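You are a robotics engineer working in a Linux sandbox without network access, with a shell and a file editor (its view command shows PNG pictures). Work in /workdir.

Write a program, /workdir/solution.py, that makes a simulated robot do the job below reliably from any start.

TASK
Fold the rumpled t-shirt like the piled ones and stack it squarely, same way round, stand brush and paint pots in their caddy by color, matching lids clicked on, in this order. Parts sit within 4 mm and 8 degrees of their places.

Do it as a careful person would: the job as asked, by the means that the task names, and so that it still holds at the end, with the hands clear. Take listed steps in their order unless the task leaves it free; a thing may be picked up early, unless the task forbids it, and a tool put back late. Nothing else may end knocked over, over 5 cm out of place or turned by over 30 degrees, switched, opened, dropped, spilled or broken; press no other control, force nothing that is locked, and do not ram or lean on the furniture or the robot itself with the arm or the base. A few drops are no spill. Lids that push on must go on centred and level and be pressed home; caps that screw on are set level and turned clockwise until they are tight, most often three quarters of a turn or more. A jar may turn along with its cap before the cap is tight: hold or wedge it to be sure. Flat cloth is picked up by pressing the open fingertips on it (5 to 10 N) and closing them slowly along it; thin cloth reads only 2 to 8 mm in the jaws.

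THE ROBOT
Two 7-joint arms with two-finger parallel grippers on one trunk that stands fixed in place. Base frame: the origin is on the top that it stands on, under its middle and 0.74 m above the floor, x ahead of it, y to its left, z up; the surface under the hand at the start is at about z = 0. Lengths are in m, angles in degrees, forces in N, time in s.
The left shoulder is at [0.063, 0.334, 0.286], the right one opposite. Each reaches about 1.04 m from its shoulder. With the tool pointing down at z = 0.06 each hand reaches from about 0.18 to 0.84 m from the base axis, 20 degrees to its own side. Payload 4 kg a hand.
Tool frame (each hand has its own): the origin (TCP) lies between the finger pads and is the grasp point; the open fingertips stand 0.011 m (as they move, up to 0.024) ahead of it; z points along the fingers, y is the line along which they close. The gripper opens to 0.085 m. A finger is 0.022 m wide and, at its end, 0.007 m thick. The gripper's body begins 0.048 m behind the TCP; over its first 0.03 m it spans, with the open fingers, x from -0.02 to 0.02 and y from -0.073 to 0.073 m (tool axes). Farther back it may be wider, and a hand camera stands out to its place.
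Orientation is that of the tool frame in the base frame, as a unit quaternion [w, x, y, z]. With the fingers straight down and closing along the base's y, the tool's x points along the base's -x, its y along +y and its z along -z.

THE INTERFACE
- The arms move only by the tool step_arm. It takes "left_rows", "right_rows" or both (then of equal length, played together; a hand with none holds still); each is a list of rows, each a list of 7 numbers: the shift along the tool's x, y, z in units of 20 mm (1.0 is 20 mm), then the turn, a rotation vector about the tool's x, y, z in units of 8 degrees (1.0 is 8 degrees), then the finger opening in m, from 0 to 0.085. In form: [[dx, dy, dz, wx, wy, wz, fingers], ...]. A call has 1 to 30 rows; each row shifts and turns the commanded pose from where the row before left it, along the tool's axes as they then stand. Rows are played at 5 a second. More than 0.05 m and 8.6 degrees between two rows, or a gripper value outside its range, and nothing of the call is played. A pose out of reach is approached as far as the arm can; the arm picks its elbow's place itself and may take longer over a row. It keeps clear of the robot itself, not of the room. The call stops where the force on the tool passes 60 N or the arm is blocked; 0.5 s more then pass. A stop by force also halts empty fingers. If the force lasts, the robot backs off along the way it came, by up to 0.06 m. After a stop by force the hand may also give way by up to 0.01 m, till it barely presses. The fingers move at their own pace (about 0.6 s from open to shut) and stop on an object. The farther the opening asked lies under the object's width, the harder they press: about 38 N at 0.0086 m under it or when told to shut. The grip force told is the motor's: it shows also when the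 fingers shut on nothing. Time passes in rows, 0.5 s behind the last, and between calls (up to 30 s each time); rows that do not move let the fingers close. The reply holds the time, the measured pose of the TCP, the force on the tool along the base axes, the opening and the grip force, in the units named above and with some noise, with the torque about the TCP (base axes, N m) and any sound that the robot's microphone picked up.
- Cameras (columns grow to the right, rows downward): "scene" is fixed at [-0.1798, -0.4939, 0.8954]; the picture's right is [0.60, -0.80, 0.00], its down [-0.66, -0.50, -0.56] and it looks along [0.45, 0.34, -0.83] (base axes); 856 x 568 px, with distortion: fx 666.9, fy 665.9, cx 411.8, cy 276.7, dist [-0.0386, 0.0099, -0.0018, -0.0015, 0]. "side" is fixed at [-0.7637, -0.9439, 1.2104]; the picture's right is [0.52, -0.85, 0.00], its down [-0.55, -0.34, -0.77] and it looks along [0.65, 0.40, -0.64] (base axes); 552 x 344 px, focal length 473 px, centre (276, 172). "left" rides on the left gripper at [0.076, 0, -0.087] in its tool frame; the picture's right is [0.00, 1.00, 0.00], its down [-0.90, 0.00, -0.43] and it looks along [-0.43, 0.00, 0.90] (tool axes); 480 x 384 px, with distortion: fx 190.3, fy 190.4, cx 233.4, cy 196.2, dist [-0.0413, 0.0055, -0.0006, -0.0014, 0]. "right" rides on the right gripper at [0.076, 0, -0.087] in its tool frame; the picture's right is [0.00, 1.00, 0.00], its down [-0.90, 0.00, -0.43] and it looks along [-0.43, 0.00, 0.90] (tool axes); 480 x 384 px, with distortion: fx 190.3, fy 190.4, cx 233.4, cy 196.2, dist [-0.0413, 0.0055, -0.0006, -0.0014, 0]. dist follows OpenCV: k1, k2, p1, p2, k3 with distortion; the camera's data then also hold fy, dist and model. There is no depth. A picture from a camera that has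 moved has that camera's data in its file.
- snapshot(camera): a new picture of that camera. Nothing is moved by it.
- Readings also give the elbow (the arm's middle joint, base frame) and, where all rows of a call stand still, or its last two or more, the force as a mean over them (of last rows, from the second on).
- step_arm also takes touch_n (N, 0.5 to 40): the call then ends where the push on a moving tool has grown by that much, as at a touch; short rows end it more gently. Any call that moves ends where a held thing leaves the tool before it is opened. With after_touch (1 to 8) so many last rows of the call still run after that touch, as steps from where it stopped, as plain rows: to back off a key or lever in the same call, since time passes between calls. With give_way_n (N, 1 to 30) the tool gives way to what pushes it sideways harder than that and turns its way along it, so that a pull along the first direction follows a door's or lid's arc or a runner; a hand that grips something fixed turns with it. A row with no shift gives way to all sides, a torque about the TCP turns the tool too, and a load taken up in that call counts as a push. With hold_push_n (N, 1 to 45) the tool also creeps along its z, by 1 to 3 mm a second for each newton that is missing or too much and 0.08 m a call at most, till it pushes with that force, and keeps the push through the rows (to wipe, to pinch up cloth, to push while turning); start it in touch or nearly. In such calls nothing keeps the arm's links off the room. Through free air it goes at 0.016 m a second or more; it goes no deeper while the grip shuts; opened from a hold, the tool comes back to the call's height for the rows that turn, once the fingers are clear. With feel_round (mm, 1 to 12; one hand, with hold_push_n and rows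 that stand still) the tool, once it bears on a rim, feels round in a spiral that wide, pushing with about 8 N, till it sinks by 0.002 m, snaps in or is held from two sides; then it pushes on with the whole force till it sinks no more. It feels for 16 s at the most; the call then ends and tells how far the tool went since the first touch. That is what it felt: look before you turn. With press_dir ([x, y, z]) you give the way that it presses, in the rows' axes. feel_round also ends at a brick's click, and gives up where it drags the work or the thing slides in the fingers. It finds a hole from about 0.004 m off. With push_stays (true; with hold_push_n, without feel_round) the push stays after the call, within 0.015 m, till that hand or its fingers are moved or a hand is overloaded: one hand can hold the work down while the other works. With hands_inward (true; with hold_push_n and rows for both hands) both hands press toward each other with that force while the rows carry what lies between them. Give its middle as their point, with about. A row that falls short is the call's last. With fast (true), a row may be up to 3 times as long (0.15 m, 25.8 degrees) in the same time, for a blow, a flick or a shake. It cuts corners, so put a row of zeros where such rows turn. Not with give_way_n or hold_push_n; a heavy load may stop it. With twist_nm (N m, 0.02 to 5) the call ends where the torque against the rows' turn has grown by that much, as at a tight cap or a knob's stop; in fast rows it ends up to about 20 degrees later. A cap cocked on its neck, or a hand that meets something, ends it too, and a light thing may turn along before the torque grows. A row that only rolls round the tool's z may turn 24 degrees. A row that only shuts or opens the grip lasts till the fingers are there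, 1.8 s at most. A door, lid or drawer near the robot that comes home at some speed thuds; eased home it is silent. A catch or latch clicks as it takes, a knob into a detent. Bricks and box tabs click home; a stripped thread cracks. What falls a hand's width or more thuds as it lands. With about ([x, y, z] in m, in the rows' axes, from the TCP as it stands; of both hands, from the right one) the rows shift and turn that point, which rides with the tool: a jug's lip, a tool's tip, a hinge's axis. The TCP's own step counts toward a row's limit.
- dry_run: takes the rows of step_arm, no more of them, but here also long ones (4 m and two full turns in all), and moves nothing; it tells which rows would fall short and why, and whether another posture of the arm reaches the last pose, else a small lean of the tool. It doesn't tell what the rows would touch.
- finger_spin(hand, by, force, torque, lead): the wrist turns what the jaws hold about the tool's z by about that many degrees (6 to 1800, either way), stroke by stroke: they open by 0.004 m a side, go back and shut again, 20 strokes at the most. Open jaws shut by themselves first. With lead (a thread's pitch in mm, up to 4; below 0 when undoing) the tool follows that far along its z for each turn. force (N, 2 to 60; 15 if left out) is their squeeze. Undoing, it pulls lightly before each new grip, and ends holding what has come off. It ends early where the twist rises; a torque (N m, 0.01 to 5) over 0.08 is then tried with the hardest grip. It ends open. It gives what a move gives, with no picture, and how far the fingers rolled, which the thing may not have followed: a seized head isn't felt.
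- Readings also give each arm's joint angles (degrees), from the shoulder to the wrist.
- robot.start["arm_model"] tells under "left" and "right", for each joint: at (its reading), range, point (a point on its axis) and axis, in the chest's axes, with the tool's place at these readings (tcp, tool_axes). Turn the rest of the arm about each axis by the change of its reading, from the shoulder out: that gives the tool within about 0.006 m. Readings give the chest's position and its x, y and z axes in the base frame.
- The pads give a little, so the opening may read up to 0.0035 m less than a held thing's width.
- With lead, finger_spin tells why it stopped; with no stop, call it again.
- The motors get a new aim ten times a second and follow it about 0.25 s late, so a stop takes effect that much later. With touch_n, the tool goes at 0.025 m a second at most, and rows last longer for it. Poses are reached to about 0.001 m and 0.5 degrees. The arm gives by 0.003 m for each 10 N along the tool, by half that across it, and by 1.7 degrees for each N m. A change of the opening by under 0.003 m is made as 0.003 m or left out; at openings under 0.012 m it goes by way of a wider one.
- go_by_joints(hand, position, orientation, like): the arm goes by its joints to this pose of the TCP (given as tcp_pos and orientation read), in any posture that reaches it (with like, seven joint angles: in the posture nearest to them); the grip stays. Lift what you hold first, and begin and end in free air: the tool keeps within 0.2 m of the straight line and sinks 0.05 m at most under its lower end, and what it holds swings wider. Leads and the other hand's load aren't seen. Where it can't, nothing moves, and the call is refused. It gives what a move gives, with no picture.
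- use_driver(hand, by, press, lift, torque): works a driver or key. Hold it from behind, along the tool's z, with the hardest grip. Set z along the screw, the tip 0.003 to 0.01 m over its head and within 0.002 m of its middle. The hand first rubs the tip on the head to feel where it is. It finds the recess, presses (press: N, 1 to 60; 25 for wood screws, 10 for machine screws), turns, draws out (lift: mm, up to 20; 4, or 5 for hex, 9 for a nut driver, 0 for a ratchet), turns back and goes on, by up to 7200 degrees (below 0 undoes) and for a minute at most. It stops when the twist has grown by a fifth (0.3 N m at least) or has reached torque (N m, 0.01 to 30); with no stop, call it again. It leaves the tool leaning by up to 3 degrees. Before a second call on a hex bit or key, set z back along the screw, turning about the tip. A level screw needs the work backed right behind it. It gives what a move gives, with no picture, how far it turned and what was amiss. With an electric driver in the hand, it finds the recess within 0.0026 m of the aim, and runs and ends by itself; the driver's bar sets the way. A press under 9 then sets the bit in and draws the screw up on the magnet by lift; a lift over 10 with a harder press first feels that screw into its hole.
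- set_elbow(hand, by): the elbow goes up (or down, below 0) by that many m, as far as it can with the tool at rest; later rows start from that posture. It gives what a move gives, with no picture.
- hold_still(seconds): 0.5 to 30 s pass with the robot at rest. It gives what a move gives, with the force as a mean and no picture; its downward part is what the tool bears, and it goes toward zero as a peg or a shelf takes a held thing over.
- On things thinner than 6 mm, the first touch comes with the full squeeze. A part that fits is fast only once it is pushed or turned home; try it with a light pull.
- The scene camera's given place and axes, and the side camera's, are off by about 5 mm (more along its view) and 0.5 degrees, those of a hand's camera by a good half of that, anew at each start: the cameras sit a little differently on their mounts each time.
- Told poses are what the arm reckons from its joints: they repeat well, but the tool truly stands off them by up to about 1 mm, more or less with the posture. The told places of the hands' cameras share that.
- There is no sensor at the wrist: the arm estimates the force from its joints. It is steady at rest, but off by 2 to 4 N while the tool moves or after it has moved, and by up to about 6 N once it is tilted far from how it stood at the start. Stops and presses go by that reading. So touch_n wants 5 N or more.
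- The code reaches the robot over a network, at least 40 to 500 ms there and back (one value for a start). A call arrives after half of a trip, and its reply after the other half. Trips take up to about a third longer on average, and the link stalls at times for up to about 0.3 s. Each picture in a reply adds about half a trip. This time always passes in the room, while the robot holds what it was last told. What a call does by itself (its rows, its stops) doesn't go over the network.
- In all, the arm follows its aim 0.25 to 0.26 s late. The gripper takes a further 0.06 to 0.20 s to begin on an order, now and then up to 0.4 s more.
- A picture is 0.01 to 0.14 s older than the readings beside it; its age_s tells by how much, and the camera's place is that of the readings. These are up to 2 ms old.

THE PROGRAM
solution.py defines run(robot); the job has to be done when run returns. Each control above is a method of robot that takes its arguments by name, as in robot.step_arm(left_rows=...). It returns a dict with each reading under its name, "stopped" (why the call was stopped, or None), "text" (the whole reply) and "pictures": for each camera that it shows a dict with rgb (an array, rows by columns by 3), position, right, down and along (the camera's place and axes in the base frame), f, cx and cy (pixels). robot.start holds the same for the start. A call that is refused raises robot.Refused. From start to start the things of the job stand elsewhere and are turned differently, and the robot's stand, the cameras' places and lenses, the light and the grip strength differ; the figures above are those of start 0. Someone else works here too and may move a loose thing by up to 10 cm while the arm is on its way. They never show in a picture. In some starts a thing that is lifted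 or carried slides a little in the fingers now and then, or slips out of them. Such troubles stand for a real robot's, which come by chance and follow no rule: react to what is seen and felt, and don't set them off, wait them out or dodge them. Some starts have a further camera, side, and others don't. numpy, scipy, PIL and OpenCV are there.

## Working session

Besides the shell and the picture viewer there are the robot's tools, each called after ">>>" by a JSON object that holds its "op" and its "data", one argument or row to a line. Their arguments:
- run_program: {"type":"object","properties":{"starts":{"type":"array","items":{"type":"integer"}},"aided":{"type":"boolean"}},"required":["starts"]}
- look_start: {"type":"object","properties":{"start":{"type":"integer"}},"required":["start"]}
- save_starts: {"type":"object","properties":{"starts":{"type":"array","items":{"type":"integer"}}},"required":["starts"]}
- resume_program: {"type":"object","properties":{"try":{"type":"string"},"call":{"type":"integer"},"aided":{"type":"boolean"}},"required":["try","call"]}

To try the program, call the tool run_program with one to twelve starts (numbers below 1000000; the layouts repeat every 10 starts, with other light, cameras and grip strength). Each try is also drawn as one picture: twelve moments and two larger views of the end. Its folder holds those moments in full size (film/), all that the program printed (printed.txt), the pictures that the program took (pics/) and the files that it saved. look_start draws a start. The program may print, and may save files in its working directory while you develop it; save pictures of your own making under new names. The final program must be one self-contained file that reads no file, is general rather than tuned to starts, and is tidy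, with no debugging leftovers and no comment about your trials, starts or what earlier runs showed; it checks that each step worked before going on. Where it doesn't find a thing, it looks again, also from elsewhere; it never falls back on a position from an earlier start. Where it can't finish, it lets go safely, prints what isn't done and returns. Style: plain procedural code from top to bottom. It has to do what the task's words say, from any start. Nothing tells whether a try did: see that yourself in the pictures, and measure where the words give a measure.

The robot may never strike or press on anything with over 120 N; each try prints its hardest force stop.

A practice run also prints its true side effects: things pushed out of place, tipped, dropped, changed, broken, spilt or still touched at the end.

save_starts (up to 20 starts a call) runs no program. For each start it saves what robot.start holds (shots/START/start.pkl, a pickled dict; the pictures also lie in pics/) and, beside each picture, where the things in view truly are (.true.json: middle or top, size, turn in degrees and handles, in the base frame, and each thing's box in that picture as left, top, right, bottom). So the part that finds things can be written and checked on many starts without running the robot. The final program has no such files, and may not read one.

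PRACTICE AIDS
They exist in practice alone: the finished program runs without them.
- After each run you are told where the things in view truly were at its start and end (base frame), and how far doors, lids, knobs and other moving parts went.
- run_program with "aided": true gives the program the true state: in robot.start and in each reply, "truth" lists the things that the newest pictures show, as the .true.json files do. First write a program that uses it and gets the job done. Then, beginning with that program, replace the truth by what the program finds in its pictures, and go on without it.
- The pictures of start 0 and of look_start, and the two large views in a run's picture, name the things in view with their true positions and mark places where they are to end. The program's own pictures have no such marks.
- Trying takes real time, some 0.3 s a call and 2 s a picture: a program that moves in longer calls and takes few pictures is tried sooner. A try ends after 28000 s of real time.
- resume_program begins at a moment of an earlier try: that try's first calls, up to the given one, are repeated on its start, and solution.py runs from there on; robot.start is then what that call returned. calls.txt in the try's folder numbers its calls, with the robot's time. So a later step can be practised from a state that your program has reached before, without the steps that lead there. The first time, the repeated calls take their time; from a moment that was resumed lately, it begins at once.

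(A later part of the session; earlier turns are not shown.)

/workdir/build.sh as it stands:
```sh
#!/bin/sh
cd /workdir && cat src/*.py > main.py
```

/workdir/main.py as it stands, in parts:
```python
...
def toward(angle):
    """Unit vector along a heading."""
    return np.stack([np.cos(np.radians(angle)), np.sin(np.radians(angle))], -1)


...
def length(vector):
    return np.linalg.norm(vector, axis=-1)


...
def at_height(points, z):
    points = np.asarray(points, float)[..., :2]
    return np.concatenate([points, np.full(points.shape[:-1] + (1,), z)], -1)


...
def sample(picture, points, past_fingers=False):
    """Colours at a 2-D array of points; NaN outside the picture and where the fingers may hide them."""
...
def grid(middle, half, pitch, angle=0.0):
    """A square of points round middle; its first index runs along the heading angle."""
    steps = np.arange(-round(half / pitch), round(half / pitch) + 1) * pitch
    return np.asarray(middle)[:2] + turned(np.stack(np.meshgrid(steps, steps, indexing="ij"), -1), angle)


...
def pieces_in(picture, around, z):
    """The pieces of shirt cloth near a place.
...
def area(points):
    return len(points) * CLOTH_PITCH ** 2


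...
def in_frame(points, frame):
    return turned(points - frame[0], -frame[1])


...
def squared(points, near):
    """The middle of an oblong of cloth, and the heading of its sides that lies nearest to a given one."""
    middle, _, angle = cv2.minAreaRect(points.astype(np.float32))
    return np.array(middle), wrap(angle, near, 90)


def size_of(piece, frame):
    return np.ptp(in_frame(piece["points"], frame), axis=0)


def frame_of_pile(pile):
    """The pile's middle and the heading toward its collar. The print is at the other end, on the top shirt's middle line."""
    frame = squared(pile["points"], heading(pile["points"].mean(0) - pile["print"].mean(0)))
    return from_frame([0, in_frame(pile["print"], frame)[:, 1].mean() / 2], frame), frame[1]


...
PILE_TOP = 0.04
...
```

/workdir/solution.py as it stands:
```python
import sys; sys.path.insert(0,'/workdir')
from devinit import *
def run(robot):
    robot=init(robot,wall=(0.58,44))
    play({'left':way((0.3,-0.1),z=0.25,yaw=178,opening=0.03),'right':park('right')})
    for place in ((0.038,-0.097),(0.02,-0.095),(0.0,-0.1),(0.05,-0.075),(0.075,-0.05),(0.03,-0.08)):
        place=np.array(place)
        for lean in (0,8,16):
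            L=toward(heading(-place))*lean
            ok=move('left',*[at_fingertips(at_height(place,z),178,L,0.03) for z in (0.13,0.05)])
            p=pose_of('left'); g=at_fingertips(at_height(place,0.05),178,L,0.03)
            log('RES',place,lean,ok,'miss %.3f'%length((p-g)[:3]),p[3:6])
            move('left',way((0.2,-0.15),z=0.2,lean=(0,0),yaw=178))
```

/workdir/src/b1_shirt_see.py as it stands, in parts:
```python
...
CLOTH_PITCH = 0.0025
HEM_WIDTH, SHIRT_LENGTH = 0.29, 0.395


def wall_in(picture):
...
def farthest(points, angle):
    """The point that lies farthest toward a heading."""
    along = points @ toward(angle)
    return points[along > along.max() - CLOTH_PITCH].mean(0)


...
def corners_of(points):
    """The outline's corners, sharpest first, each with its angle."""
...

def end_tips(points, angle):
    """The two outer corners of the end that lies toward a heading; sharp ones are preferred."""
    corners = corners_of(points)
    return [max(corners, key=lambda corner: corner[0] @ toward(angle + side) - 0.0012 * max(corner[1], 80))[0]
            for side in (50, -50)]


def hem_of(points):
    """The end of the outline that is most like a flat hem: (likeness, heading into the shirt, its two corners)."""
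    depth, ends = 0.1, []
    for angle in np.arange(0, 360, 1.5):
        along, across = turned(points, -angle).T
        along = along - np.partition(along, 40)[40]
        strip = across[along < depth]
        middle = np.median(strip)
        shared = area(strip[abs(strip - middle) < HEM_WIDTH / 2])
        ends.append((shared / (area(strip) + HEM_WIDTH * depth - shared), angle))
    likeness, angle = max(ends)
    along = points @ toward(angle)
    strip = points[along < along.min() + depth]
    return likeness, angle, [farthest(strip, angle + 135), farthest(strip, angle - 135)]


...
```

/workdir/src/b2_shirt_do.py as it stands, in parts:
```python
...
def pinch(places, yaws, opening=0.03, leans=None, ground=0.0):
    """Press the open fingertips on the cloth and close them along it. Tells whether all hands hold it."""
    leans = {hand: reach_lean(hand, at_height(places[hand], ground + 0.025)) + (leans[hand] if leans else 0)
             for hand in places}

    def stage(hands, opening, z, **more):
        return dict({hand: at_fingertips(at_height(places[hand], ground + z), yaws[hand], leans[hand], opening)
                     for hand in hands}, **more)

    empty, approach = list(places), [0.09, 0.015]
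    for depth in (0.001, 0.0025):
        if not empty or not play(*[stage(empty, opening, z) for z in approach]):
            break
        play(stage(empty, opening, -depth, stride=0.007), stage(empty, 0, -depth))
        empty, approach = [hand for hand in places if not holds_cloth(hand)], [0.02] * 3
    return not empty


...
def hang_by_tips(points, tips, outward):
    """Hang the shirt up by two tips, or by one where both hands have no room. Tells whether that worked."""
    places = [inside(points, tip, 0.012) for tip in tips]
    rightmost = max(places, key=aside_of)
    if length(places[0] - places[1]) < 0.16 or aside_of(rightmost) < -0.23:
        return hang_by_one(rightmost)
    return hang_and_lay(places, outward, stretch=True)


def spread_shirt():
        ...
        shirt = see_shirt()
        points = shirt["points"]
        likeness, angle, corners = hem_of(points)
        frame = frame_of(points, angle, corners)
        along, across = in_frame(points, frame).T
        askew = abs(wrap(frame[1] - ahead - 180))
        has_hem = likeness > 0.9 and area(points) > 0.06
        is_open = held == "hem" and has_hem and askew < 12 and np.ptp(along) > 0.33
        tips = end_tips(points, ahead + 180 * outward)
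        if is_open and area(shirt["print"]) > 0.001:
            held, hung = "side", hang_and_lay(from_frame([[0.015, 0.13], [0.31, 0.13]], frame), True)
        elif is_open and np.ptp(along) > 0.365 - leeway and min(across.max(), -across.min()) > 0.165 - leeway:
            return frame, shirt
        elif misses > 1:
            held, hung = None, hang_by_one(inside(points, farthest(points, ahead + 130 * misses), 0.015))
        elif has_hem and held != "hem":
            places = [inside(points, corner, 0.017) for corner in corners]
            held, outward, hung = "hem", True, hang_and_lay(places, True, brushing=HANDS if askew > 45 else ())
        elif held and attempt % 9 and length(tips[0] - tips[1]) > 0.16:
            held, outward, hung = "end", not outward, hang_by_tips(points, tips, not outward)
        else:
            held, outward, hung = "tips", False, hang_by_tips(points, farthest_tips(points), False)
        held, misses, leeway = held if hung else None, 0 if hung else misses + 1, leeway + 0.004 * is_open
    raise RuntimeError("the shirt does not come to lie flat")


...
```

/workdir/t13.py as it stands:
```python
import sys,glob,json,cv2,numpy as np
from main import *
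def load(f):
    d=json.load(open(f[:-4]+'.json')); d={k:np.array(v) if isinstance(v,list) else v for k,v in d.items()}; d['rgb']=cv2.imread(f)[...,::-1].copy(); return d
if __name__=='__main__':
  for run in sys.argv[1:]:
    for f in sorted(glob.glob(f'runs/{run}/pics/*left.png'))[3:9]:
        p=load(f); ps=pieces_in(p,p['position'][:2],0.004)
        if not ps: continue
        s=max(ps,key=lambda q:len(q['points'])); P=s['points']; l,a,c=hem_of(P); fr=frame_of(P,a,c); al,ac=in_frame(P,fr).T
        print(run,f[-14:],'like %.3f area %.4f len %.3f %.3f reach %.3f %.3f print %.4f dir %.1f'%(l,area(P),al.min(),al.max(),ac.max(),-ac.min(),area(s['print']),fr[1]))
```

```bash
cd /workdir; python - <<'EOF'
p='src/b1_shirt_see.py'; s=open(p).read()
old=s[s.index('def end_tips'):s.index('def hem_of')]
new='''def end_tips(points, angle):
    """The two outer corners of the end that lies toward a heading; sharp ones are preferred.

    If that end is pointed, they are its point and the corner farthest from it.
    """
    corners = corners_of(points)
    halfway = (farthest(points, angle) + 2 * farthest(points, angle + 180)) / 3
    at_end = [corner for corner in corners if (corner[0] - halfway) @ toward(angle) > 0] or corners
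    left, point, right = (max(at_end, key=lambda corner: corner[0] @ toward(angle + side) - 0.0012 * max(corner[1], 80))[0]
                          for side in (50, 0, -50))
    if length(left - right) > NEAREST_HANDS:
        return [left, right]
    return [point, max((tip for tip, _ in corners), key=lambda tip: length(tip - point))]


'''
s=s.replace(old,new).replace('HEM_WIDTH, SHIRT_LENGTH = 0.29, 0.395\n','HEM_WIDTH, SHIRT_LENGTH = 0.29, 0.395\nNEAREST_HANDS = 0.16\n').replace('halfway','third')
open(p,'w').write(s)
p='src/b2_shirt_do.py'; s=open(p).read()
s=s.replace("list(places), [0.09, 0.015]","list(places), [0.09, 0.015, 0.015]")
s=s.replace("if length(places[0] - places[1]) < 0.16 or","if length(places[0] - places[1]) < NEAREST_HANDS or")
s=s.replace('''        tips = end_tips(points, ahead + 180 * outward)
''','')
s=s.replace('''        elif held and attempt % 9 and length(tips[0] - tips[1]) > 0.16:
            held, outward, hung = "end", not outward, hang_by_tips(points, tips, not outward)
''','''        elif held and attempt % 9:
            tips = end_tips(points, ahead + 180 * outward)
            held, outward, hung = "end", not outward, hang_by_tips(points, tips, not outward)
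''')
open(p,'w').write(s)
EOF
./build.sh; ls runs/045_start100 | head -40; head -5 runs/045_start100/calls.txt; cat last.py; cat viz.py
```

```text
calls.txt
film
film.png
log.txt
m01.png
m02.png
m03.png
m04.png
m05.png
m06.png
m07.png
m08.png
m09.png
m10.png
pics
printed.txt
solution.py
1 4.2 s step_arm
2 4.5 s snapshot
3 10.3 s step_arm
4 10.6 s snapshot
5 13.7 s step_arm
# usage: last.py out run... : last left picture in the pile frame
import sys,re,glob,cv2,numpy as np
from t13 import *
ims=[]
for run in sys.argv[2:]:
    log=open(f'runs/{run}/log.txt').read()
    m=re.findall(r'FRAME_OF_PILE <pic> -> \(\[ *(\S+) +(\S+?) *\], (\S+)\)',log)[-1]; fr=(np.array([float(m[0]),float(m[1])]),float(m[2]))
    f=[f for f in sorted(glob.glob(f'runs/{run}/pics/*left.png')) if load(f)['position'][0]<0.02 and load(f)['position'][2]>0.33][-1]
    p=load(f); P=grid(fr[0],0.14,0.001,fr[1])[::-1,::-1]
    im=np.nan_to_num(sample(p,at_height(P,0.058),True)); im=(im*min(2.2,200/np.percentile(im,80))).clip(0,255).astype(np.uint8).copy()
    cv2.rectangle(im,(140-90,140-100),(140+90,140+100),(255,255,0),1); cv2.line(im,(140,0),(140,60),(0,255,255),1); cv2.putText(im,run.replace('_start',' '),(3,275),0,0.5,(255,0,0),1)
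    st=max(pieces_in(p,fr[0],0.058),key=lambda q:len(q['points'])); o=in_frame(st['points'],fr); c=in_frame(st['creases'],fr)
    print(run,o.min(0).round(3),o.max(0).round(3),'print %.4f'%area(st['print']),in_frame(st['print'],fr).mean(0).round(3),'creases %.5f'%area(c[c[:,0]<0.03]))
    ims.append(im)
C=5; ims+=[ims[0]*0]*(-len(ims)%C if len(ims)>C else 0)
cv2.imwrite(sys.argv[1],np.vstack([np.hstack(ims[i:i+C]) for i in range(0,len(ims),C)])[...,::-1])
"""dev only: save top views of what the program sees"""
import numpy as np, cv2, os
from spy import log
S={'n':0,'im':None}
def px(p):
    q=(np.asarray(p)[...,:2]-S['c']); r=np.array([.7071,-.7071]); u=np.array([.7071,.7071])
    return np.stack([S['w']/2+q@r/S['res'],S['h']/2-q@u/S['res']],-1).round().astype(int)
def flush():
    if S['im'] is not None: cv2.imwrite(f"m{S['n']:02d}.png",S['im'][...,::-1])
def top(M,pic,c,pieces=(),w=400,h=340,res=0.0016,z=0.004):
    S.update(n=S['n']+1,c=np.array(c[:2]),w=w,h=h,res=res)
    a=(np.arange(w)-w/2)*res; b=(h/2-np.arange(h))*res
    P=S['c']+a[None,:,None]*np.array([.7071,-.7071])+b[:,None,None]*np.array([.7071,.7071])
    im=np.nan_to_num(M.sample(pic,M.at_height(P,z),True)).clip(0,255); im=(im*min(1.6,170/np.median(im))).clip(0,255).astype(np.uint8).copy()
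    for pc in pieces:
        m=np.zeros((h,w),np.uint8); q=px(pc['points']); k=(q>=0).all(1)&(q[:,0]<w)&(q[:,1]<h); m[q[k,1],q[k,0]]=1
        m=cv2.morphologyEx(m,cv2.MORPH_CLOSE,np.ones((5,5)))
        q=px(pc['creases']); k=(q>=0).all(1)&(q[:,0]<w)&(q[:,1]<h); im[q[k,1],q[k,0]]=(255,255,255)
        cv2.drawContours(im,cv2.findContours(m,cv2.RETR_EXTERNAL,cv2.CHAIN_APPROX_NONE)[0],-1,(0,255,0) if pc['whole'] else (255,0,0),1)
    S['im']=im; flush(); log('MAP',S['n'])
def mark(p,col=(255,255,0),t=None):
    if S['im'] is None: return
    cv2.drawMarker(S['im'],tuple(map(int,px(p))),col,cv2.MARKER_CROSS,9,1)
    if t: cv2.putText(S['im'],t,tuple(map(int,px(p)+[4,-4])),0,0.4,col,1)
    flush()
def hook(M,robot):
    f=M.pieces_in
    def g(pic,around,z):
        pics=[pic]; r=f(pic,around,z); small=bool(r) and np.ptp(max(r,key=lambda p:len(p['points']))['points'],axis=0).max()<0.3 and pics[-1]['position'][2]<0.42
        top(M,pics[-1],around,r,z=z,res=0.001 if small else 0.0016)
        t=robot.thing('purple t-shirt')
        if t and 'own_corners' in t:
            for n,p in zip(('H','h','S','s','N'),t['own_corners']+[t['neck']]): mark(p,(0,255,255),n)
            log('TRUTH',{k:v for k,v in t.items() if k in('centre','top_z','lies_open','size')})
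        return r
    M.pieces_in=g
    p=M.pinch
    def q(places,*a,**k):
        for h in places: mark(places[h],t=h[0].upper())
        r=p(places,*a,**k); log('PINCH',places,a,r); return r
    M.pinch=q
```

```bash
cd /workdir; cat > review.py <<'EOF'
# usage: review.py out run... : package and final stack (in the bare pile's frame), from the pictures alone
import sys,re,glob,cv2,numpy as np
from t13 import *
def tile(p,fr,z,half=0.14):
    P=grid(fr[0],half,0.001,fr[1])[::-1,::-1]
    im=np.nan_to_num(sample(p,at_height(P,z),True)); return (im*min(2.2,200/np.percentile(im,80))).clip(0,255).astype(np.uint8).copy()
ims=[]
for run in sys.argv[2:]:
    ps=[load(f) for f in sorted(glob.glob(f'runs/{run}/pics/*left.png'))[1:]]
    pv=[i for i,p in enumerate(ps) if p['position'][0]<0.05 and p['position'][2]<0.41]
    if not pv: print(run,'no pile view',len(ps)); continue
    i=pv[0]
    while i+1 in pv: i+=1
    pile=max([q for q in pieces_in(ps[i],(-0.13,0.15),PILE_TOP-0.008) if len(q['print'])],key=lambda q:len(q['points'])); fr=frame_of_pile(pile)
    p=ps[pv[-1]]; im=tile(p,fr,0.058)
    cv2.rectangle(im,(140-90,140-100),(140+90,140+100),(255,255,0),1); cv2.line(im,(140,0),(140,60),(0,255,255),1); cv2.putText(im,run.split('start')[1],(3,275),0,0.6,(255,0,0),2)
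    st=max(pieces_in(p,fr[0],0.058),key=lambda q:len(q['points'])); o=in_frame(st['points'],fr); c=in_frame(st['creases'],fr)
    k=max(j for j in range(pv[-1]) if j not in pv); pk=max(pieces_in(ps[k],ps[k]['position'][:2],0.004),key=lambda q:len(q['points']) if q['points'].mean(0)[0]>0.1 else 0); f2=squared(pk['points'],-135)
    said=open(f'runs/{run}/printed.txt').read().strip()[-200:]
    print(run,'looks',len(ps),'pack',size_of(pk,f2).round(3),'stack',o.min(0).round(3),o.max(0).round(3),'print',in_frame(st['print'],fr).mean(0).round(3),'creases %.5f'%area(c[c[:,0]<0.03]),'right pics',len(glob.glob(f'runs/{run}/pics/*right.png')),said)
    ims.append(np.hstack([tile(ps[k],f2,0.012)[:,25:-25],im]))
C=3; ims+=[ims[0]*0]*(-len(ims)%C if len(ims)>C else 0)
cv2.imwrite(sys.argv[1],np.vstack([np.hstack(ims[i:i+C]) for i in range(0,len(ims),C)])[...,::-1])
EOF
python review.py v/a.png 045_start100 045_start101 045_start110; cp main.py solution.py; python -c "import solution"
```

```text
045_start100 looks 11 pack [0.188 0.17 ] stack [-0.09  -0.077] [0.103 0.094] print [-0.029  0.   ] creases 0.00000 right pics 35 
045_start101 looks 38 pack [0.199 0.182] stack [-0.114 -0.089] [0.104 0.09 ] print [-0.037 -0.006] creases 0.00000 right pics 33 
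045_start110 looks 11 pack [0.186 0.166] stack [-0.103 -0.09 ] [0.104 0.096] print [-0.042 -0.008] creases 0.00010 right pics 39 Stopped: the caddy is not to be seen. Not done: click the lids on.
```

>>> {"op": "run_program", "data": {
  "starts": [120,121,122,123,124,125,126,127,128,129,131,137]
}}

```text
start 120: the program ran to its end; ended at 359 s after 185 calls; force stops 0; side effects: none; picture: runs/047_start120/film.png
truly, at the start (base frame, m): purple t-shirt middle [0.14, -0.099, 0.032], its own corners (two of the hem, then the upper outer ends) [[0.094, -0.18, 0.004], [0.162, -0.13, 0.001], [0.242, -0.096, 0.003], [0.052, -0.063, 0.009]], the middle of its top edge [0.165, -0.012, 0.01], 22% lying open; orange paint pot middle [0.364, -0.435, 0.028], turned -45.0 degrees; black paint pot middle [0.415, -0.486, 0.028], turned -45.0 degrees; green paint pot middle [0.313, -0.384, 0.028], turned -45.0 degrees; stencil brush middle [0.272, -0.527, 0.042], turned -45.0 degrees; orange pot lid middle [0.37, -0.537, 0.012], turned -45.0 degrees; black pot lid middle [0.262, -0.429, 0.012], turned -45.0 degrees; green pot lid middle [0.316, -0.483, 0.012], turned -45.0 degrees; paint board middle [0.357, -0.442, 0.003], turned -45.0 degrees; paint caddy middle [0.428, -0.371, 0.018], turned -45.0 degrees
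truly, at the end (base frame, m): purple t-shirt middle [-0.117, 0.162, 0.055], its own corners (two of the hem, then the upper outer ends) [[-0.098, 0.233, 0.05], [-0.047, 0.2, 0.054], [-0.073, 0.193, 0.063], [-0.125, 0.177, 0.064]], the middle of its top edge [-0.071, 0.258, 0.043], 30% lying open; orange paint pot middle [0.381, -0.314, 0.034], turned -45.0 degrees; black paint pot middle [0.421, -0.353, 0.034], turned -45.0 degrees; green paint pot middle [0.461, -0.393, 0.034], turned -44.0 degrees; stencil brush middle [0.494, -0.429, 0.046], turned -37.0 degrees; orange pot lid middle [0.381, -0.314, 0.055], turned -42.0 degrees; black pot lid middle [0.421, -0.353, 0.055], turned -41.0 degrees; green pot lid middle [0.461, -0.393, 0.055], turned -41.0 degrees; paint caddy middle [0.43, -0.372, 0.018], turned -45.0 degrees; paint board middle [0.358, -0.442, 0.003], turned -45.0 degrees; folded purple t-shirt middle [-0.109, 0.174, 0.03], turned -25.0 degrees; folded purple t-shirt middle [-0.114, 0.183, 0.01], turned -28.0 degrees; orange napkin middle [0.737, -0.148, 0.014], its own corners [[0.801, -0.157, 0.001], [0.782, -0.065, 0.004], [0.633, -0.167, 0.001], [0.773, -0.258, 0.001]], 34% lying open

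start 121: the program ran to its end; ended at 364 s after 186 calls; force stops 0; side effects: none; picture: runs/047_start121/film.png
truly, at the start (base frame, m): purple t-shirt middle [0.104, -0.134, 0.032], its own corners (two of the hem, then the upper outer ends) [[0.059, -0.216, 0.004], [0.127, -0.165, 0.001], [0.207, -0.132, 0.003], [0.017, -0.099, 0.009]], the middle of its top edge [0.129, -0.047, 0.01], 22% lying open; orange paint pot middle [0.329, -0.47, 0.028], turned -45.0 degrees; black paint pot middle [0.38, -0.521, 0.028], turned -45.0 degrees; green paint pot middle [0.278, -0.419, 0.028], turned -45.0 degrees; stencil brush middle [0.237, -0.562, 0.042], turned -45.0 degrees; orange pot lid middle [0.334, -0.572, 0.012], turned -45.0 degrees; black pot lid middle [0.227, -0.465, 0.012], turned -45.0 degrees; green pot lid middle [0.281, -0.518, 0.012], turned -45.0 degrees; paint caddy middle [0.392, -0.407, 0.018], turned -45.0 degrees; paint board middle [0.322, -0.477, 0.003], turned -45.0 degrees; orange napkin middle [0.701, -0.183, 0.014], its own corners [[0.766, -0.192, 0.001], [0.746, -0.101, 0.004], [0.598, -0.202, 0.001], [0.738, -0.294, 0.001]], 34% lying open
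truly, at the end (base frame, m): purple t-shirt middle [-0.192, 0.055, 0.054], its own corners (two of the hem, then the upper outer ends) [[-0.169, 0.141, 0.047], [-0.117, 0.093, 0.048], [-0.14, 0.062, 0.05], [-0.211, 0.1, 0.053]], the middle of its top edge [-0.105, 0.112, 0.042], 28% lying open; orange paint pot middle [0.345, -0.349, 0.034], turned -46.0 degrees; black paint pot middle [0.384, -0.39, 0.034], turned -44.0 degrees; green paint pot middle [0.425, -0.428, 0.034], turned -45.0 degrees; stencil brush middle [0.459, -0.463, 0.046], turned -33.0 degrees; orange pot lid middle [0.345, -0.349, 0.055], turned -46.0 degrees; black pot lid middle [0.384, -0.39, 0.055], turned -46.0 degrees; green pot lid middle [0.425, -0.428, 0.055], turned -45.0 degrees; paint caddy middle [0.394, -0.407, 0.018], turned -45.0 degrees; paint board middle [0.322, -0.477, 0.003], turned -45.0 degrees; folded purple t-shirt middle [-0.186, 0.067, 0.03], turned -49.0 degrees; folded purple t-shirt middle [-0.185, 0.074, 0.01], turned -51.0 degrees

start 122: the program ran to its end; ended at 409 s after 188 calls; force stops 0; side effects: none; picture: runs/047_start122/film.png
truly, at the start (base frame, m): purple t-shirt middle [0.069, -0.169, 0.032], its own corners (two of the hem, then the upper outer ends) [[0.023, -0.251, 0.004], [0.091, -0.201, 0.001], [0.172, -0.167, 0.003], [-0.018, -0.134, 0.009]], the middle of its top edge [0.094, -0.082, 0.01], 22% lying open; orange paint pot middle [0.293, -0.506, 0.028], turned -45.0 degrees; black paint pot middle [0.344, -0.556, 0.028], turned -45.0 degrees; green paint pot middle [0.243, -0.455, 0.028], turned -45.0 degrees; stencil brush middle [0.202, -0.598, 0.042], turned -45.0 degrees; orange pot lid middle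 [0.299, -0.607, 0.012], turned -45.0 degrees; black pot lid middle [0.192, -0.5, 0.012], turned -45.0 degrees; green pot lid middle [0.245, -0.554, 0.012], turned -45.0 degrees; paint board middle [0.286, -0.513, 0.003], turned -45.0 degrees
truly, at the end (base frame, m): purple t-shirt middle [-0.11, 0.211, 0.056], its own corners (two of the hem, then the upper outer ends) [[-0.061, 0.305, 0.046], [-0.043, 0.19, 0.047], [-0.081, 0.182, 0.061], [-0.094, 0.246, 0.063]], the middle of its top edge [-0.007, 0.241, 0.044], 31% lying open; orange paint pot middle [0.31, -0.385, 0.034], turned -45.0 degrees; black paint pot middle [0.35, -0.424, 0.034], turned -48.0 degrees; green paint pot middle [0.389, -0.464, 0.034], turned -45.0 degrees; stencil brush middle [0.424, -0.499, 0.046], turned -26.0 degrees; orange pot lid middle [0.31, -0.385, 0.055], turned -40.0 degrees; black pot lid middle [0.35, -0.424, 0.055], turned -36.0 degrees; green pot lid middle [0.389, -0.464, 0.055], turned -38.0 degrees; paint caddy middle [0.359, -0.443, 0.018], turned -45.0 degrees; paint board middle [0.287, -0.513, 0.003], turned -45.0 degrees; folded purple t-shirt middle [-0.094, 0.21, 0.03], turned -65.0 degrees; folded purple t-shirt middle [-0.094, 0.214, 0.01], turned -68.0 degrees; red tape gun middle [-0.323, 0.428, 0.029], turned 55.0 degrees

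start 123: the program ran to its end; ended at 389 s after 184 calls; force stops 0; side effects: none; picture: runs/047_start123/film.png
truly, at the start (base frame, m): purple t-shirt middle [0.14, -0.169, 0.032], its own corners (two of the hem, then the upper outer ends) [[0.094, -0.251, 0.004], [0.162, -0.201, 0.001], [0.242, -0.167, 0.003], [0.052, -0.134, 0.009]], the middle of its top edge [0.165, -0.082, 0.01], 22% lying open; orange paint pot middle [0.364, -0.506, 0.028], turned -45.0 degrees; black paint pot middle [0.415, -0.556, 0.028], turned -45.0 degrees; green paint pot middle [0.313, -0.455, 0.028], turned -45.0 degrees; stencil brush middle [0.272, -0.598, 0.042], turned -45.0 degrees; orange pot lid middle [0.37, -0.607, 0.012], turned -45.0 degrees; black pot lid middle [0.262, -0.5, 0.012], turned -45.0 degrees; green pot lid middle [0.316, -0.554, 0.012], turned -45.0 degrees; paint caddy middle [0.428, -0.442, 0.018], turned -45.0 degrees; paint board middle [0.357, -0.513, 0.003], turned -45.0 degrees
truly, at the end (base frame, m): purple t-shirt middle [-0.17, 0.065, 0.054], its own corners (two of the hem, then the upper outer ends) [[-0.138, 0.156, 0.048], [-0.087, 0.094, 0.052], [-0.121, 0.038, 0.05], [-0.18, 0.092, 0.061]], the middle of its top edge [-0.092, 0.129, 0.043], 28% lying open; orange paint pot middle [0.38, -0.384, 0.034], turned -46.0 degrees; black paint pot middle [0.419, -0.424, 0.034], turned -46.0 degrees; green paint pot middle [0.458, -0.465, 0.034], turned -48.0 degrees; stencil brush middle [0.492, -0.499, 0.046], turned -37.0 degrees; orange pot lid middle [0.38, -0.384, 0.055], turned -50.0 degrees; black pot lid middle [0.419, -0.424, 0.055], turned -49.0 degrees; green pot lid middle [0.458, -0.465, 0.055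], turned -49.0 degrees; paint caddy middle [0.429, -0.442, 0.018], turned -45.0 degrees; paint board middle [0.357, -0.513, 0.003], turned -45.0 degrees; folded purple t-shirt middle [-0.159, 0.073, 0.03], turned -47.0 degrees; folded purple t-shirt middle [-0.158, 0.08, 0.01], turned -50.0 degrees; red tape gun middle [-0.253, 0.428, 0.029], turned 55.0 degrees

start 124: the program ran to its end; ended at 584 s after 233 calls; force stops 0; side effects: none; picture: runs/047_start124/film.png
truly, at the start (base frame, m): purple t-shirt middle [0.14, -0.169, 0.032], its own corners (two of the hem, then the upper outer ends) [[0.094, -0.251, 0.004], [0.162, -0.201, 0.001], [0.242, -0.167, 0.003], [0.052, -0.134, 0.009]], the middle of its top edge [0.165, -0.082, 0.01], 22% lying open; orange paint pot middle [0.364, -0.506, 0.028], turned -45.0 degrees; black paint pot middle [0.415, -0.556, 0.028], turned -45.0 degrees; green paint pot middle [0.313, -0.455, 0.028], turned -45.0 degrees; stencil brush middle [0.272, -0.598, 0.042], turned -45.0 degrees; orange pot lid middle [0.37, -0.607, 0.012], turned -45.0 degrees; black pot lid middle [0.262, -0.5, 0.012], turned -45.0 degrees; green pot lid middle [0.316, -0.554, 0.012], turned -45.0 degrees; paint board middle [0.357, -0.513, 0.003], turned -45.0 degrees; paint caddy middle [0.428, -0.442, 0.018], turned -45.0 degrees
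truly, at the end (base frame, m): purple t-shirt middle [-0.078, 0.184, 0.056], its own corners (two of the hem, then the upper outer ends) [[-0.054, 0.279, 0.044], [-0.004, 0.207, 0.049], [-0.043, 0.172, 0.061], [-0.089, 0.208, 0.052]], the middle of its top edge [0.013, 0.239, 0.042], 27% lying open; orange paint pot middle [0.38, -0.386, 0.034], turned -46.0 degrees; black paint pot middle [0.419, -0.426, 0.034], turned -46.0 degrees; green paint pot middle [0.459, -0.466, 0.034], turned -46.0 degrees; stencil brush middle [0.492, -0.501, 0.046], turned -37.0 degrees; orange pot lid middle [0.38, -0.386, 0.055], turned -46.0 degrees; black pot lid middle [0.419, -0.426, 0.055], turned -47.0 degrees; green pot lid middle [0.459, -0.466, 0.055], turned -47.0 degrees; paint caddy middle [0.429, -0.444, 0.018], turned -45.0 degrees; paint board middle [0.358, -0.513, 0.003], turned -45.0 degrees; folded purple t-shirt middle [-0.064, 0.188, 0.03], turned -52.0 degrees; folded purple t-shirt middle [-0.063, 0.194, 0.01], turned -54.0 degrees; red tape gun middle [-0.253, 0.428, 0.029], turned 55.0 degrees

start 125: the program ran to its end; ended at 394 s after 198 calls; force stops 0; side effects: none; picture: runs/047_start125/film.png
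truly, at the start (base frame, m): purple t-shirt middle [0.14, -0.099, 0.032], its own corners (two of the hem, then the upper outer ends) [[0.094, -0.18, 0.004], [0.162, -0.13, 0.001], [0.242, -0.096, 0.003], [0.052, -0.063, 0.009]], the middle of its top edge [0.165, -0.012, 0.01], 22% lying open; orange paint pot middle [0.364, -0.435, 0.028], turned -45.0 degrees; black paint pot middle [0.415, -0.486, 0.028], turned -45.0 degrees; green paint pot middle [0.313, -0.384, 0.028], turned -45.0 degrees; stencil brush middle [0.272, -0.527, 0.042], turned -45.0 degrees; orange pot lid middle [0.37, -0.537, 0.012], turned -45.0 degrees; black pot lid middle [0.262, -0.429, 0.012], turned -45.0 degrees; green pot lid middle [0.316, -0.483, 0.012], turned -45.0 degrees; paint board middle [0.357, -0.442, 0.003], turned -45.0 degrees; paint caddy middle [0.428, -0.371, 0.018], turned -45.0 degrees
truly, at the end (base frame, m): purple t-shirt middle [-0.1, 0.186, 0.055], its own corners (two of the hem, then the upper outer ends) [[-0.062, 0.25, 0.052], [-0.021, 0.162, 0.051], [-0.042, 0.162, 0.057], [-0.1, 0.216, 0.048]], the middle of its top edge [0.009, 0.218, 0.039], 32% lying open; orange paint pot middle [0.38, -0.312, 0.034], turned -43.0 degrees; black paint pot middle [0.421, -0.352, 0.034], turned -44.0 degrees; green paint pot middle [0.459, -0.391, 0.034], turned -39.0 degrees; stencil brush middle [0.494, -0.427, 0.046], turned -34.0 degrees; orange pot lid middle [0.38, -0.312, 0.055], turned -41.0 degrees; black pot lid middle [0.421, -0.352, 0.055], turned -40.0 degrees; green pot lid middle [0.459, -0.391, 0.055], turned -40.0 degrees; paint caddy middle [0.429, -0.371, 0.018], turned -45.0 degrees; paint board middle [0.358, -0.442, 0.003], turned -45.0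 degrees; folded purple t-shirt middle [-0.093, 0.192, 0.03], turned -69.0 degrees; folded purple t-shirt middle [-0.092, 0.195, 0.01], turned -72.0 degrees; red tape gun middle [-0.253, 0.499, 0.029], turned 55.0 degrees; orange napkin middle [0.737, -0.148, 0.014], its own corners [[0.801, -0.157, 0.001], [0.782, -0.065, 0.004], [0.633, -0.167, 0.001], [0.773, -0.258, 0.001]], 34% lying open

start 126: the program ran to its end; ended at 372 s after 192 calls; force stops 0; side effects: none; picture: runs/047_start126/film.png
truly, at the start (base frame, m): purple t-shirt middle [0.175, -0.134, 0.032], its own corners (two of the hem, then the upper outer ends) [[0.129, -0.216, 0.004], [0.197, -0.165, 0.001], [0.278, -0.132, 0.003], [0.088, -0.099, 0.009]], the middle of its top edge [0.2, -0.047, 0.01], 22% lying open; orange paint pot middle [0.4, -0.47, 0.028], turned -45.0 degrees; black paint pot middle [0.45, -0.521, 0.028], turned -45.0 degrees; green paint pot middle [0.349, -0.419, 0.028], turned -45.0 degrees; stencil brush middle [0.308, -0.562, 0.042], turned -45.0 degrees; orange pot lid middle [0.405, -0.572, 0.012], turned -45.0 degrees; black pot lid middle [0.298, -0.465, 0.012], turned -45.0 degrees; green pot lid middle [0.351, -0.518, 0.012], turned -45.0 degrees; paint board middle [0.392, -0.477, 0.003], turned -45.0 degrees; paint caddy middle [0.463, -0.407, 0.018], turned -45.0 degrees
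truly, at the end (base frame, m): purple t-shirt middle [-0.115, 0.167, 0.055], its own corners (two of the hem, then the upper outer ends) [[-0.099, 0.253, 0.047], [-0.029, 0.197, 0.052], [-0.03, 0.157, 0.05], [-0.121, 0.171, 0.059]], the middle of its top edge [-0.057, 0.25, 0.042], 29% lying open; orange paint pot middle [0.419, -0.347, 0.034], turned -44.0 degrees; black paint pot middle [0.458, -0.387, 0.034], turned -45.0 degrees; green paint pot middle [0.498, -0.427, 0.034], turned -44.0 degrees; stencil brush middle [0.532, -0.462, 0.046], turned -42.0 degrees; orange pot lid middle [0.419, -0.347, 0.055], turned -43.0 degrees; black pot lid middle [0.458, -0.387, 0.055], turned -44.0 degrees; green pot lid middle [0.498, -0.427, 0.055], turned -38.0 degrees; paint caddy middle [0.467, -0.406, 0.018], turned -45.0 degrees; paint board middle [0.393, -0.477, 0.003], turned -45.0 degrees; folded purple t-shirt middle [-0.097, 0.174, 0.03], turned -37.0 degrees; folded purple t-shirt middle [-0.1, 0.184, 0.01], turned -39.0 degrees; red tape gun middle [-0.217, 0.463, 0.029], turned 55.0 degrees; orange napkin middle [0.772, -0.183, 0.014], its own corners [[0.837, -0.192, 0.001], [0.817, -0.101, 0.004], [0.669, -0.202, 0.001], [0.808, -0.294, 0.001]], 34% lying open

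start 127: the program ran to its end; ended at 498 s after 185 calls; force stops 0; side effects: none; picture: runs/047_start127/film.png
truly, at the start (base frame, m): purple t-shirt middle [0.069, -0.169, 0.032], its own corners (two of the hem, then the upper outer ends) [[0.023, -0.251, 0.004], [0.091, -0.201, 0.001], [0.172, -0.167, 0.003], [-0.018, -0.134, 0.009]], the middle of its top edge [0.094, -0.082, 0.01], 22% lying open; orange paint pot middle [0.293, -0.506, 0.028], turned -45.0 degrees; black paint pot middle [0.344, -0.556, 0.028], turned -45.0 degrees; green paint pot middle [0.243, -0.455, 0.028], turned -45.0 degrees; stencil brush middle [0.202, -0.598, 0.042], turned -45.0 degrees; orange pot lid middle [0.299, -0.607, 0.012], turned -45.0 degrees; black pot lid middle [0.192, -0.5, 0.012], turned -45.0 degrees; green pot lid middle [0.245, -0.554, 0.012], turned -45.0 degrees; paint board middle [0.286, -0.513, 0.003], turned -45.0 degrees; orange napkin middle [0.666, -0.219, 0.014], its own corners [[0.731, -0.228, 0.001], [0.711, -0.136, 0.004], [0.562, -0.237, 0.001], [0.702, -0.329, 0.001]], 34% lying open
truly, at the end (base frame, m): purple t-shirt middle [-0.125, 0.12, 0.055], its own corners (two of the hem, then the upper outer ends) [[-0.126, 0.194, 0.051], [-0.032, 0.144, 0.046], [-0.1, 0.135, 0.06], [-0.125, 0.175, 0.066]], the middle of its top edge [-0.061, 0.204, 0.042], 28% lying open; orange paint pot middle [0.293, -0.506, 0.028], turned -45.0 degrees; black paint pot middle [0.344, -0.556, 0.028], turned -45.0 degrees; green paint pot middle [0.243, -0.455, 0.028], turned -45.0 degrees; stencil brush middle [0.202, -0.598, 0.042], turned -45.0 degrees; orange pot lid middle [0.299, -0.607, 0.012], turned -45.0 degrees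; black pot lid middle [0.192, -0.5, 0.012], turned -45.0 degrees; green pot lid middle [0.245, -0.554, 0.012], turned -45.0 degrees; folded purple t-shirt middle [-0.121, 0.128, 0.03], turned -36.0 degrees; folded purple t-shirt middle [-0.124, 0.138, 0.01], turned -39.0 degrees; red tape gun middle [-0.323, 0.428, 0.029], turned 55.0 degrees
Stopped: the right arm does not get back round the mast. Not done: fold the shirt and stack it; stand the brush and the pots in the caddy; click the lids on.

start 128: the program ran to its end; ended at 867 s after 351 calls; force stops 0; side effects: none; picture: runs/047_start128/film.png
truly, at the start (base frame, m): purple t-shirt middle [0.14, -0.099, 0.032], its own corners (two of the hem, then the upper outer ends) [[0.094, -0.18, 0.004], [0.162, -0.13, 0.001], [0.242, -0.096, 0.003], [0.052, -0.063, 0.009]], the middle of its top edge [0.165, -0.012, 0.01], 22% lying open; orange paint pot middle [0.364, -0.435, 0.028], turned -45.0 degrees; black paint pot middle [0.415, -0.486, 0.028], turned -45.0 degrees; green paint pot middle [0.313, -0.384, 0.028], turned -45.0 degrees; stencil brush middle [0.272, -0.527, 0.042], turned -45.0 degrees; orange pot lid middle [0.37, -0.537, 0.012], turned -45.0 degrees; black pot lid middle [0.262, -0.429, 0.012], turned -45.0 degrees; green pot lid middle [0.316, -0.483, 0.012], turned -45.0 degrees; paint caddy middle [0.428, -0.371, 0.018], turned -45.0 degrees; paint board middle [0.357, -0.442, 0.003], turned -45.0 degrees
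truly, at the end (base frame, m): purple t-shirt middle [-0.123, 0.176, 0.053], its own corners (two of the hem, then the upper outer ends) [[-0.129, 0.272, 0.045], [-0.041, 0.229, 0.053], [-0.063, 0.208, 0.054], [-0.163, 0.204, 0.053]], the middle of its top edge [-0.074, 0.265, 0.042], 29% lying open; orange paint pot middle [0.381, -0.314, 0.034], turned -44.0 degrees; black paint pot middle [0.42, -0.353, 0.034], turned -43.0 degrees; green paint pot middle [0.46, -0.393, 0.034], turned -43.0 degrees; stencil brush middle [0.494, -0.429, 0.046], turned -37.0 degrees; orange pot lid middle [0.381, -0.314, 0.055], turned -41.0 degrees; black pot lid middle [0.42, -0.353, 0.055], turned -40.0 degrees; green pot lid middle [0.46, -0.393, 0.055], turned -40.0 degrees; paint caddy middle [0.43, -0.372, 0.018], turned -45.0 degrees; paint board middle [0.358, -0.442, 0.003], turned -45.0 degrees; folded purple t-shirt middle [-0.1, 0.181, 0.03], turned -31.0 degrees; folded purple t-shirt middle [-0.104, 0.191, 0.01], turned -34.0 degrees; red tape gun middle [-0.253, 0.499, 0.029], turned 55.0 degrees; orange napkin middle [0.736, -0.148, 0.013], its own corners [[0.801, -0.157, 0.001], [0.782, -0.065, 0.004], [0.633, -0.165, 0.001], [0.773, -0.258, 0.001]], 34% lying open

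start 129: the program ran to its end; ended at 393 s after 205 calls; force stops 0; side effects: none; picture: runs/047_start129/film.png
truly, at the start (base frame, m): purple t-shirt middle [0.069, -0.169, 0.032], its own corners (two of the hem, then the upper outer ends) [[0.023, -0.251, 0.004], [0.091, -0.201, 0.001], [0.172, -0.167, 0.003], [-0.018, -0.134, 0.009]], the middle of its top edge [0.094, -0.082, 0.01], 22% lying open; orange paint pot middle [0.293, -0.506, 0.028], turned -45.0 degrees; black paint pot middle [0.344, -0.556, 0.028], turned -45.0 degrees; green paint pot middle [0.243, -0.455, 0.028], turned -45.0 degrees; stencil brush middle [0.202, -0.598, 0.042], turned -45.0 degrees; orange pot lid middle [0.299, -0.607, 0.012], turned -45.0 degrees; black pot lid middle [0.192, -0.5, 0.012], turned -45.0 degrees; green pot lid middle [0.245, -0.554, 0.012], turned -45.0 degrees; orange napkin middle [0.666, -0.219, 0.014], its own corners [[0.731, -0.228, 0.001], [0.711, -0.136, 0.004], [0.562, -0.237, 0.001], [0.702, -0.329, 0.001]], 34% lying open
truly, at the end (base frame, m): purple t-shirt middle [-0.116, 0.18, 0.056], its own corners (two of the hem, then the upper outer ends) [[-0.095, 0.259, 0.048], [-0.051, 0.201, 0.056], [-0.073, 0.174, 0.064], [-0.142, 0.224, 0.063]], the middle of its top edge [-0.03, 0.248, 0.042], 28% lying open; orange paint pot middle [0.308, -0.384, 0.034], turned -46.0 degrees; black paint pot middle [0.348, -0.423, 0.034], turned -46.0 degrees; green paint pot middle [0.388, -0.463, 0.034], turned -46.0 degrees; stencil brush middle [0.422, -0.498, 0.046], turned -25.0 degrees; orange pot lid middle [0.308, -0.384, 0.055], turned -40.0 degrees; black pot lid middle [0.348, -0.423, 0.055], turned -36.0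 degrees; green pot lid middle [0.388, -0.463, 0.055], turned -38.0 degrees; paint caddy middle [0.358, -0.442, 0.018], turned -45.0 degrees; paint board middle [0.287, -0.513, 0.003], turned -45.0 degrees; folded purple t-shirt middle [-0.097, 0.186, 0.03], turned -47.0 degrees; folded purple t-shirt middle [-0.096, 0.193, 0.01], turned -50.0 degrees

start 131: the program ran to its end; ended at 370 s after 188 calls; force stops 0; side effects: none; picture: runs/047_start131/film.png
truly, at the start (base frame, m): purple t-shirt middle [0.104, -0.134, 0.032], its own corners (two of the hem, then the upper outer ends) [[0.059, -0.216, 0.004], [0.127, -0.165, 0.001], [0.207, -0.132, 0.003], [0.017, -0.099, 0.009]], the middle of its top edge [0.129, -0.047, 0.01], 22% lying open; orange paint pot middle [0.329, -0.47, 0.028], turned -45.0 degrees; black paint pot middle [0.38, -0.521, 0.028], turned -45.0 degrees; green paint pot middle [0.278, -0.419, 0.028], turned -45.0 degrees; stencil brush middle [0.237, -0.562, 0.042], turned -45.0 degrees; orange pot lid middle [0.334, -0.572, 0.012], turned -45.0 degrees; black pot lid middle [0.227, -0.465, 0.012], turned -45.0 degrees; green pot lid middle [0.281, -0.518, 0.012], turned -45.0 degrees; paint caddy middle [0.392, -0.407, 0.018], turned -45.0 degrees; paint board middle [0.322, -0.477, 0.003], turned -45.0 degrees
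truly, at the end (base frame, m): purple t-shirt middle [-0.192, 0.058, 0.054], its own corners (two of the hem, then the upper outer ends) [[-0.164, 0.148, 0.047], [-0.115, 0.09, 0.052], [-0.145, 0.057, 0.06], [-0.22, 0.111, 0.051]], the middle of its top edge [-0.111, 0.119, 0.042], 28% lying open; orange paint pot middle [0.346, -0.349, 0.034], turned -46.0 degrees; black paint pot middle [0.385, -0.389, 0.034], turned -45.0 degrees; green paint pot middle [0.425, -0.429, 0.034], turned -45.0 degrees; stencil brush middle [0.459, -0.464, 0.046], turned -55.0 degrees; orange pot lid middle [0.346, -0.349, 0.055], turned -45.0 degrees; black pot lid middle [0.385, -0.389, 0.055], turned -46.0 degrees; green pot lid middle [0.425, -0.429, 0.055], turned -45.0 degrees; paint caddy middle [0.395, -0.407, 0.018], turned -45.0 degrees; paint board middle [0.322, -0.477, 0.003], turned -45.0 degrees; folded purple t-shirt middle [-0.186, 0.067, 0.03], turned -49.0 degrees; folded purple t-shirt middle [-0.185, 0.074, 0.01], turned -51.0 degrees

start 137: the program ran to its end; ended at 405 s after 192 calls; force stops 0; side effects: none; picture: runs/047_start137/film.png
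truly, at the start (base frame, m): purple t-shirt middle [0.069, -0.169, 0.032], its own corners (two of the hem, then the upper outer ends) [[0.023, -0.251, 0.004], [0.091, -0.201, 0.001], [0.172, -0.167, 0.003], [-0.018, -0.134, 0.009]], the middle of its top edge [0.094, -0.082, 0.01], 22% lying open; orange paint pot middle [0.293, -0.506, 0.028], turned -45.0 degrees; black paint pot middle [0.344, -0.556, 0.028], turned -45.0 degrees; green paint pot middle [0.243, -0.455, 0.028], turned -45.0 degrees; stencil brush middle [0.202, -0.598, 0.042], turned -45.0 degrees; orange pot lid middle [0.299, -0.607, 0.012], turned -45.0 degrees; black pot lid middle [0.192, -0.5, 0.012], turned -45.0 degrees; green pot lid middle [0.245, -0.554, 0.012], turned -45.0 degrees; paint board middle [0.286, -0.513, 0.003], turned -45.0 degrees; orange napkin middle [0.666, -0.219, 0.014], its own corners [[0.731, -0.228, 0.001], [0.711, -0.136, 0.004], [0.562, -0.237, 0.001], [0.702, -0.329, 0.001]], 34% lying open
truly, at the end (base frame, m): purple t-shirt middle [-0.131, 0.128, 0.055], its own corners (two of the hem, then the upper outer ends) [[-0.151, 0.23, 0.048], [-0.057, 0.171, 0.05], [-0.063, 0.128, 0.052], [-0.153, 0.17, 0.064]], the middle of its top edge [-0.058, 0.208, 0.042], 30% lying open; orange paint pot middle [0.308, -0.385, 0.034], turned -46.0 degrees; black paint pot middle [0.348, -0.424, 0.034], turned -45.0 degrees; green paint pot middle [0.387, -0.463, 0.034], turned -46.0 degrees; stencil brush middle [0.422, -0.498, 0.046], turned -24.0 degrees; orange pot lid middle [0.308, -0.385, 0.055], turned -39.0 degrees; black pot lid middle [0.348, -0.424, 0.055], turned -36.0 degrees; green pot lid middle [0.387, -0.463, 0.055], turned -39.0 degrees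; paint caddy middle [0.358, -0.442, 0.018], turned -45.0 degrees; paint board middle [0.287, -0.513, 0.003], turned -45.0 degrees; folded purple t-shirt middle [-0.121, 0.128, 0.03], turned -36.0 degrees; folded purple t-shirt middle [-0.124, 0.138, 0.01], turned -39.0 degrees; red tape gun middle [-0.323, 0.428, 0.029], turned 55.0 degrees
```

```bash
cd /workdir; cp main.py main_047.py; python review.py v/a.png $(cd runs; ls -d 047_*)
```

```text
047_start120 looks 11 pack [0.193 0.175] stack [-0.098 -0.079] [0.098 0.096] print [-0.043  0.   ] creases 0.00000 right pics 33 
047_start121 looks 12 pack [0.193 0.161] stack [-0.101 -0.088] [0.093 0.09 ] print [-0.042 -0.011] creases 0.00003 right pics 33 
047_start122 looks 12 pack [0.192 0.186] stack [-0.104 -0.083] [0.097 0.105] print [-0.04  -0.004] creases 0.00000 right pics 33 
047_start123 looks 12 pack [0.19  0.172] stack [-0.104 -0.083] [0.089 0.092] print [-0.051 -0.   ] creases 0.00015 right pics 33 
047_start124 looks 18 pack [0.187 0.168] stack [-0.098 -0.078] [0.092 0.089] print [-0.041 -0.004] creases 0.00000 right pics 33 
047_start125 looks 12 pack [0.198 0.176] stack [-0.099 -0.092] [0.098 0.089] print [-0.032 -0.008] creases 0.00000 right pics 36 
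047_start126 looks 11 pack [0.189 0.18 ] stack [-0.105 -0.081] [0.094 0.105] print [-0.049  0.01 ] creases 0.00000 right pics 35 
047_start127 looks 26 pack [0.198 0.159] stack [-0.083 -0.067] [0.086 0.094] print [-0.051  0.005] creases 0.00012 right pics 1 Stopped: the right arm does not get back round the mast. Not done: fold the shirt and stack it; stand the brush and the pots in the caddy; click the lids on.
047_start128 looks 31 pack [0.191 0.181] stack [-0.109 -0.071] [0.097 0.107] print [-0.053  0.015] creases 0.00000 right pics 33 
047_start129 looks 12 pack [0.189 0.175] stack [-0.105 -0.075] [0.097 0.095] print [-0.043  0.003] creases 0.00009 right pics 36 
047_start131 looks 12 pack [0.189 0.163] stack [-0.099 -0.084] [0.092 0.091] print [-0.044 -0.006] creases 0.00003 right pics 35 
047_start137 looks 11 pack [0.184 0.173] stack [-0.096 -0.077] [0.099 0.105] print [-0.04   0.002] creases 0.00032 right pics 35 
```

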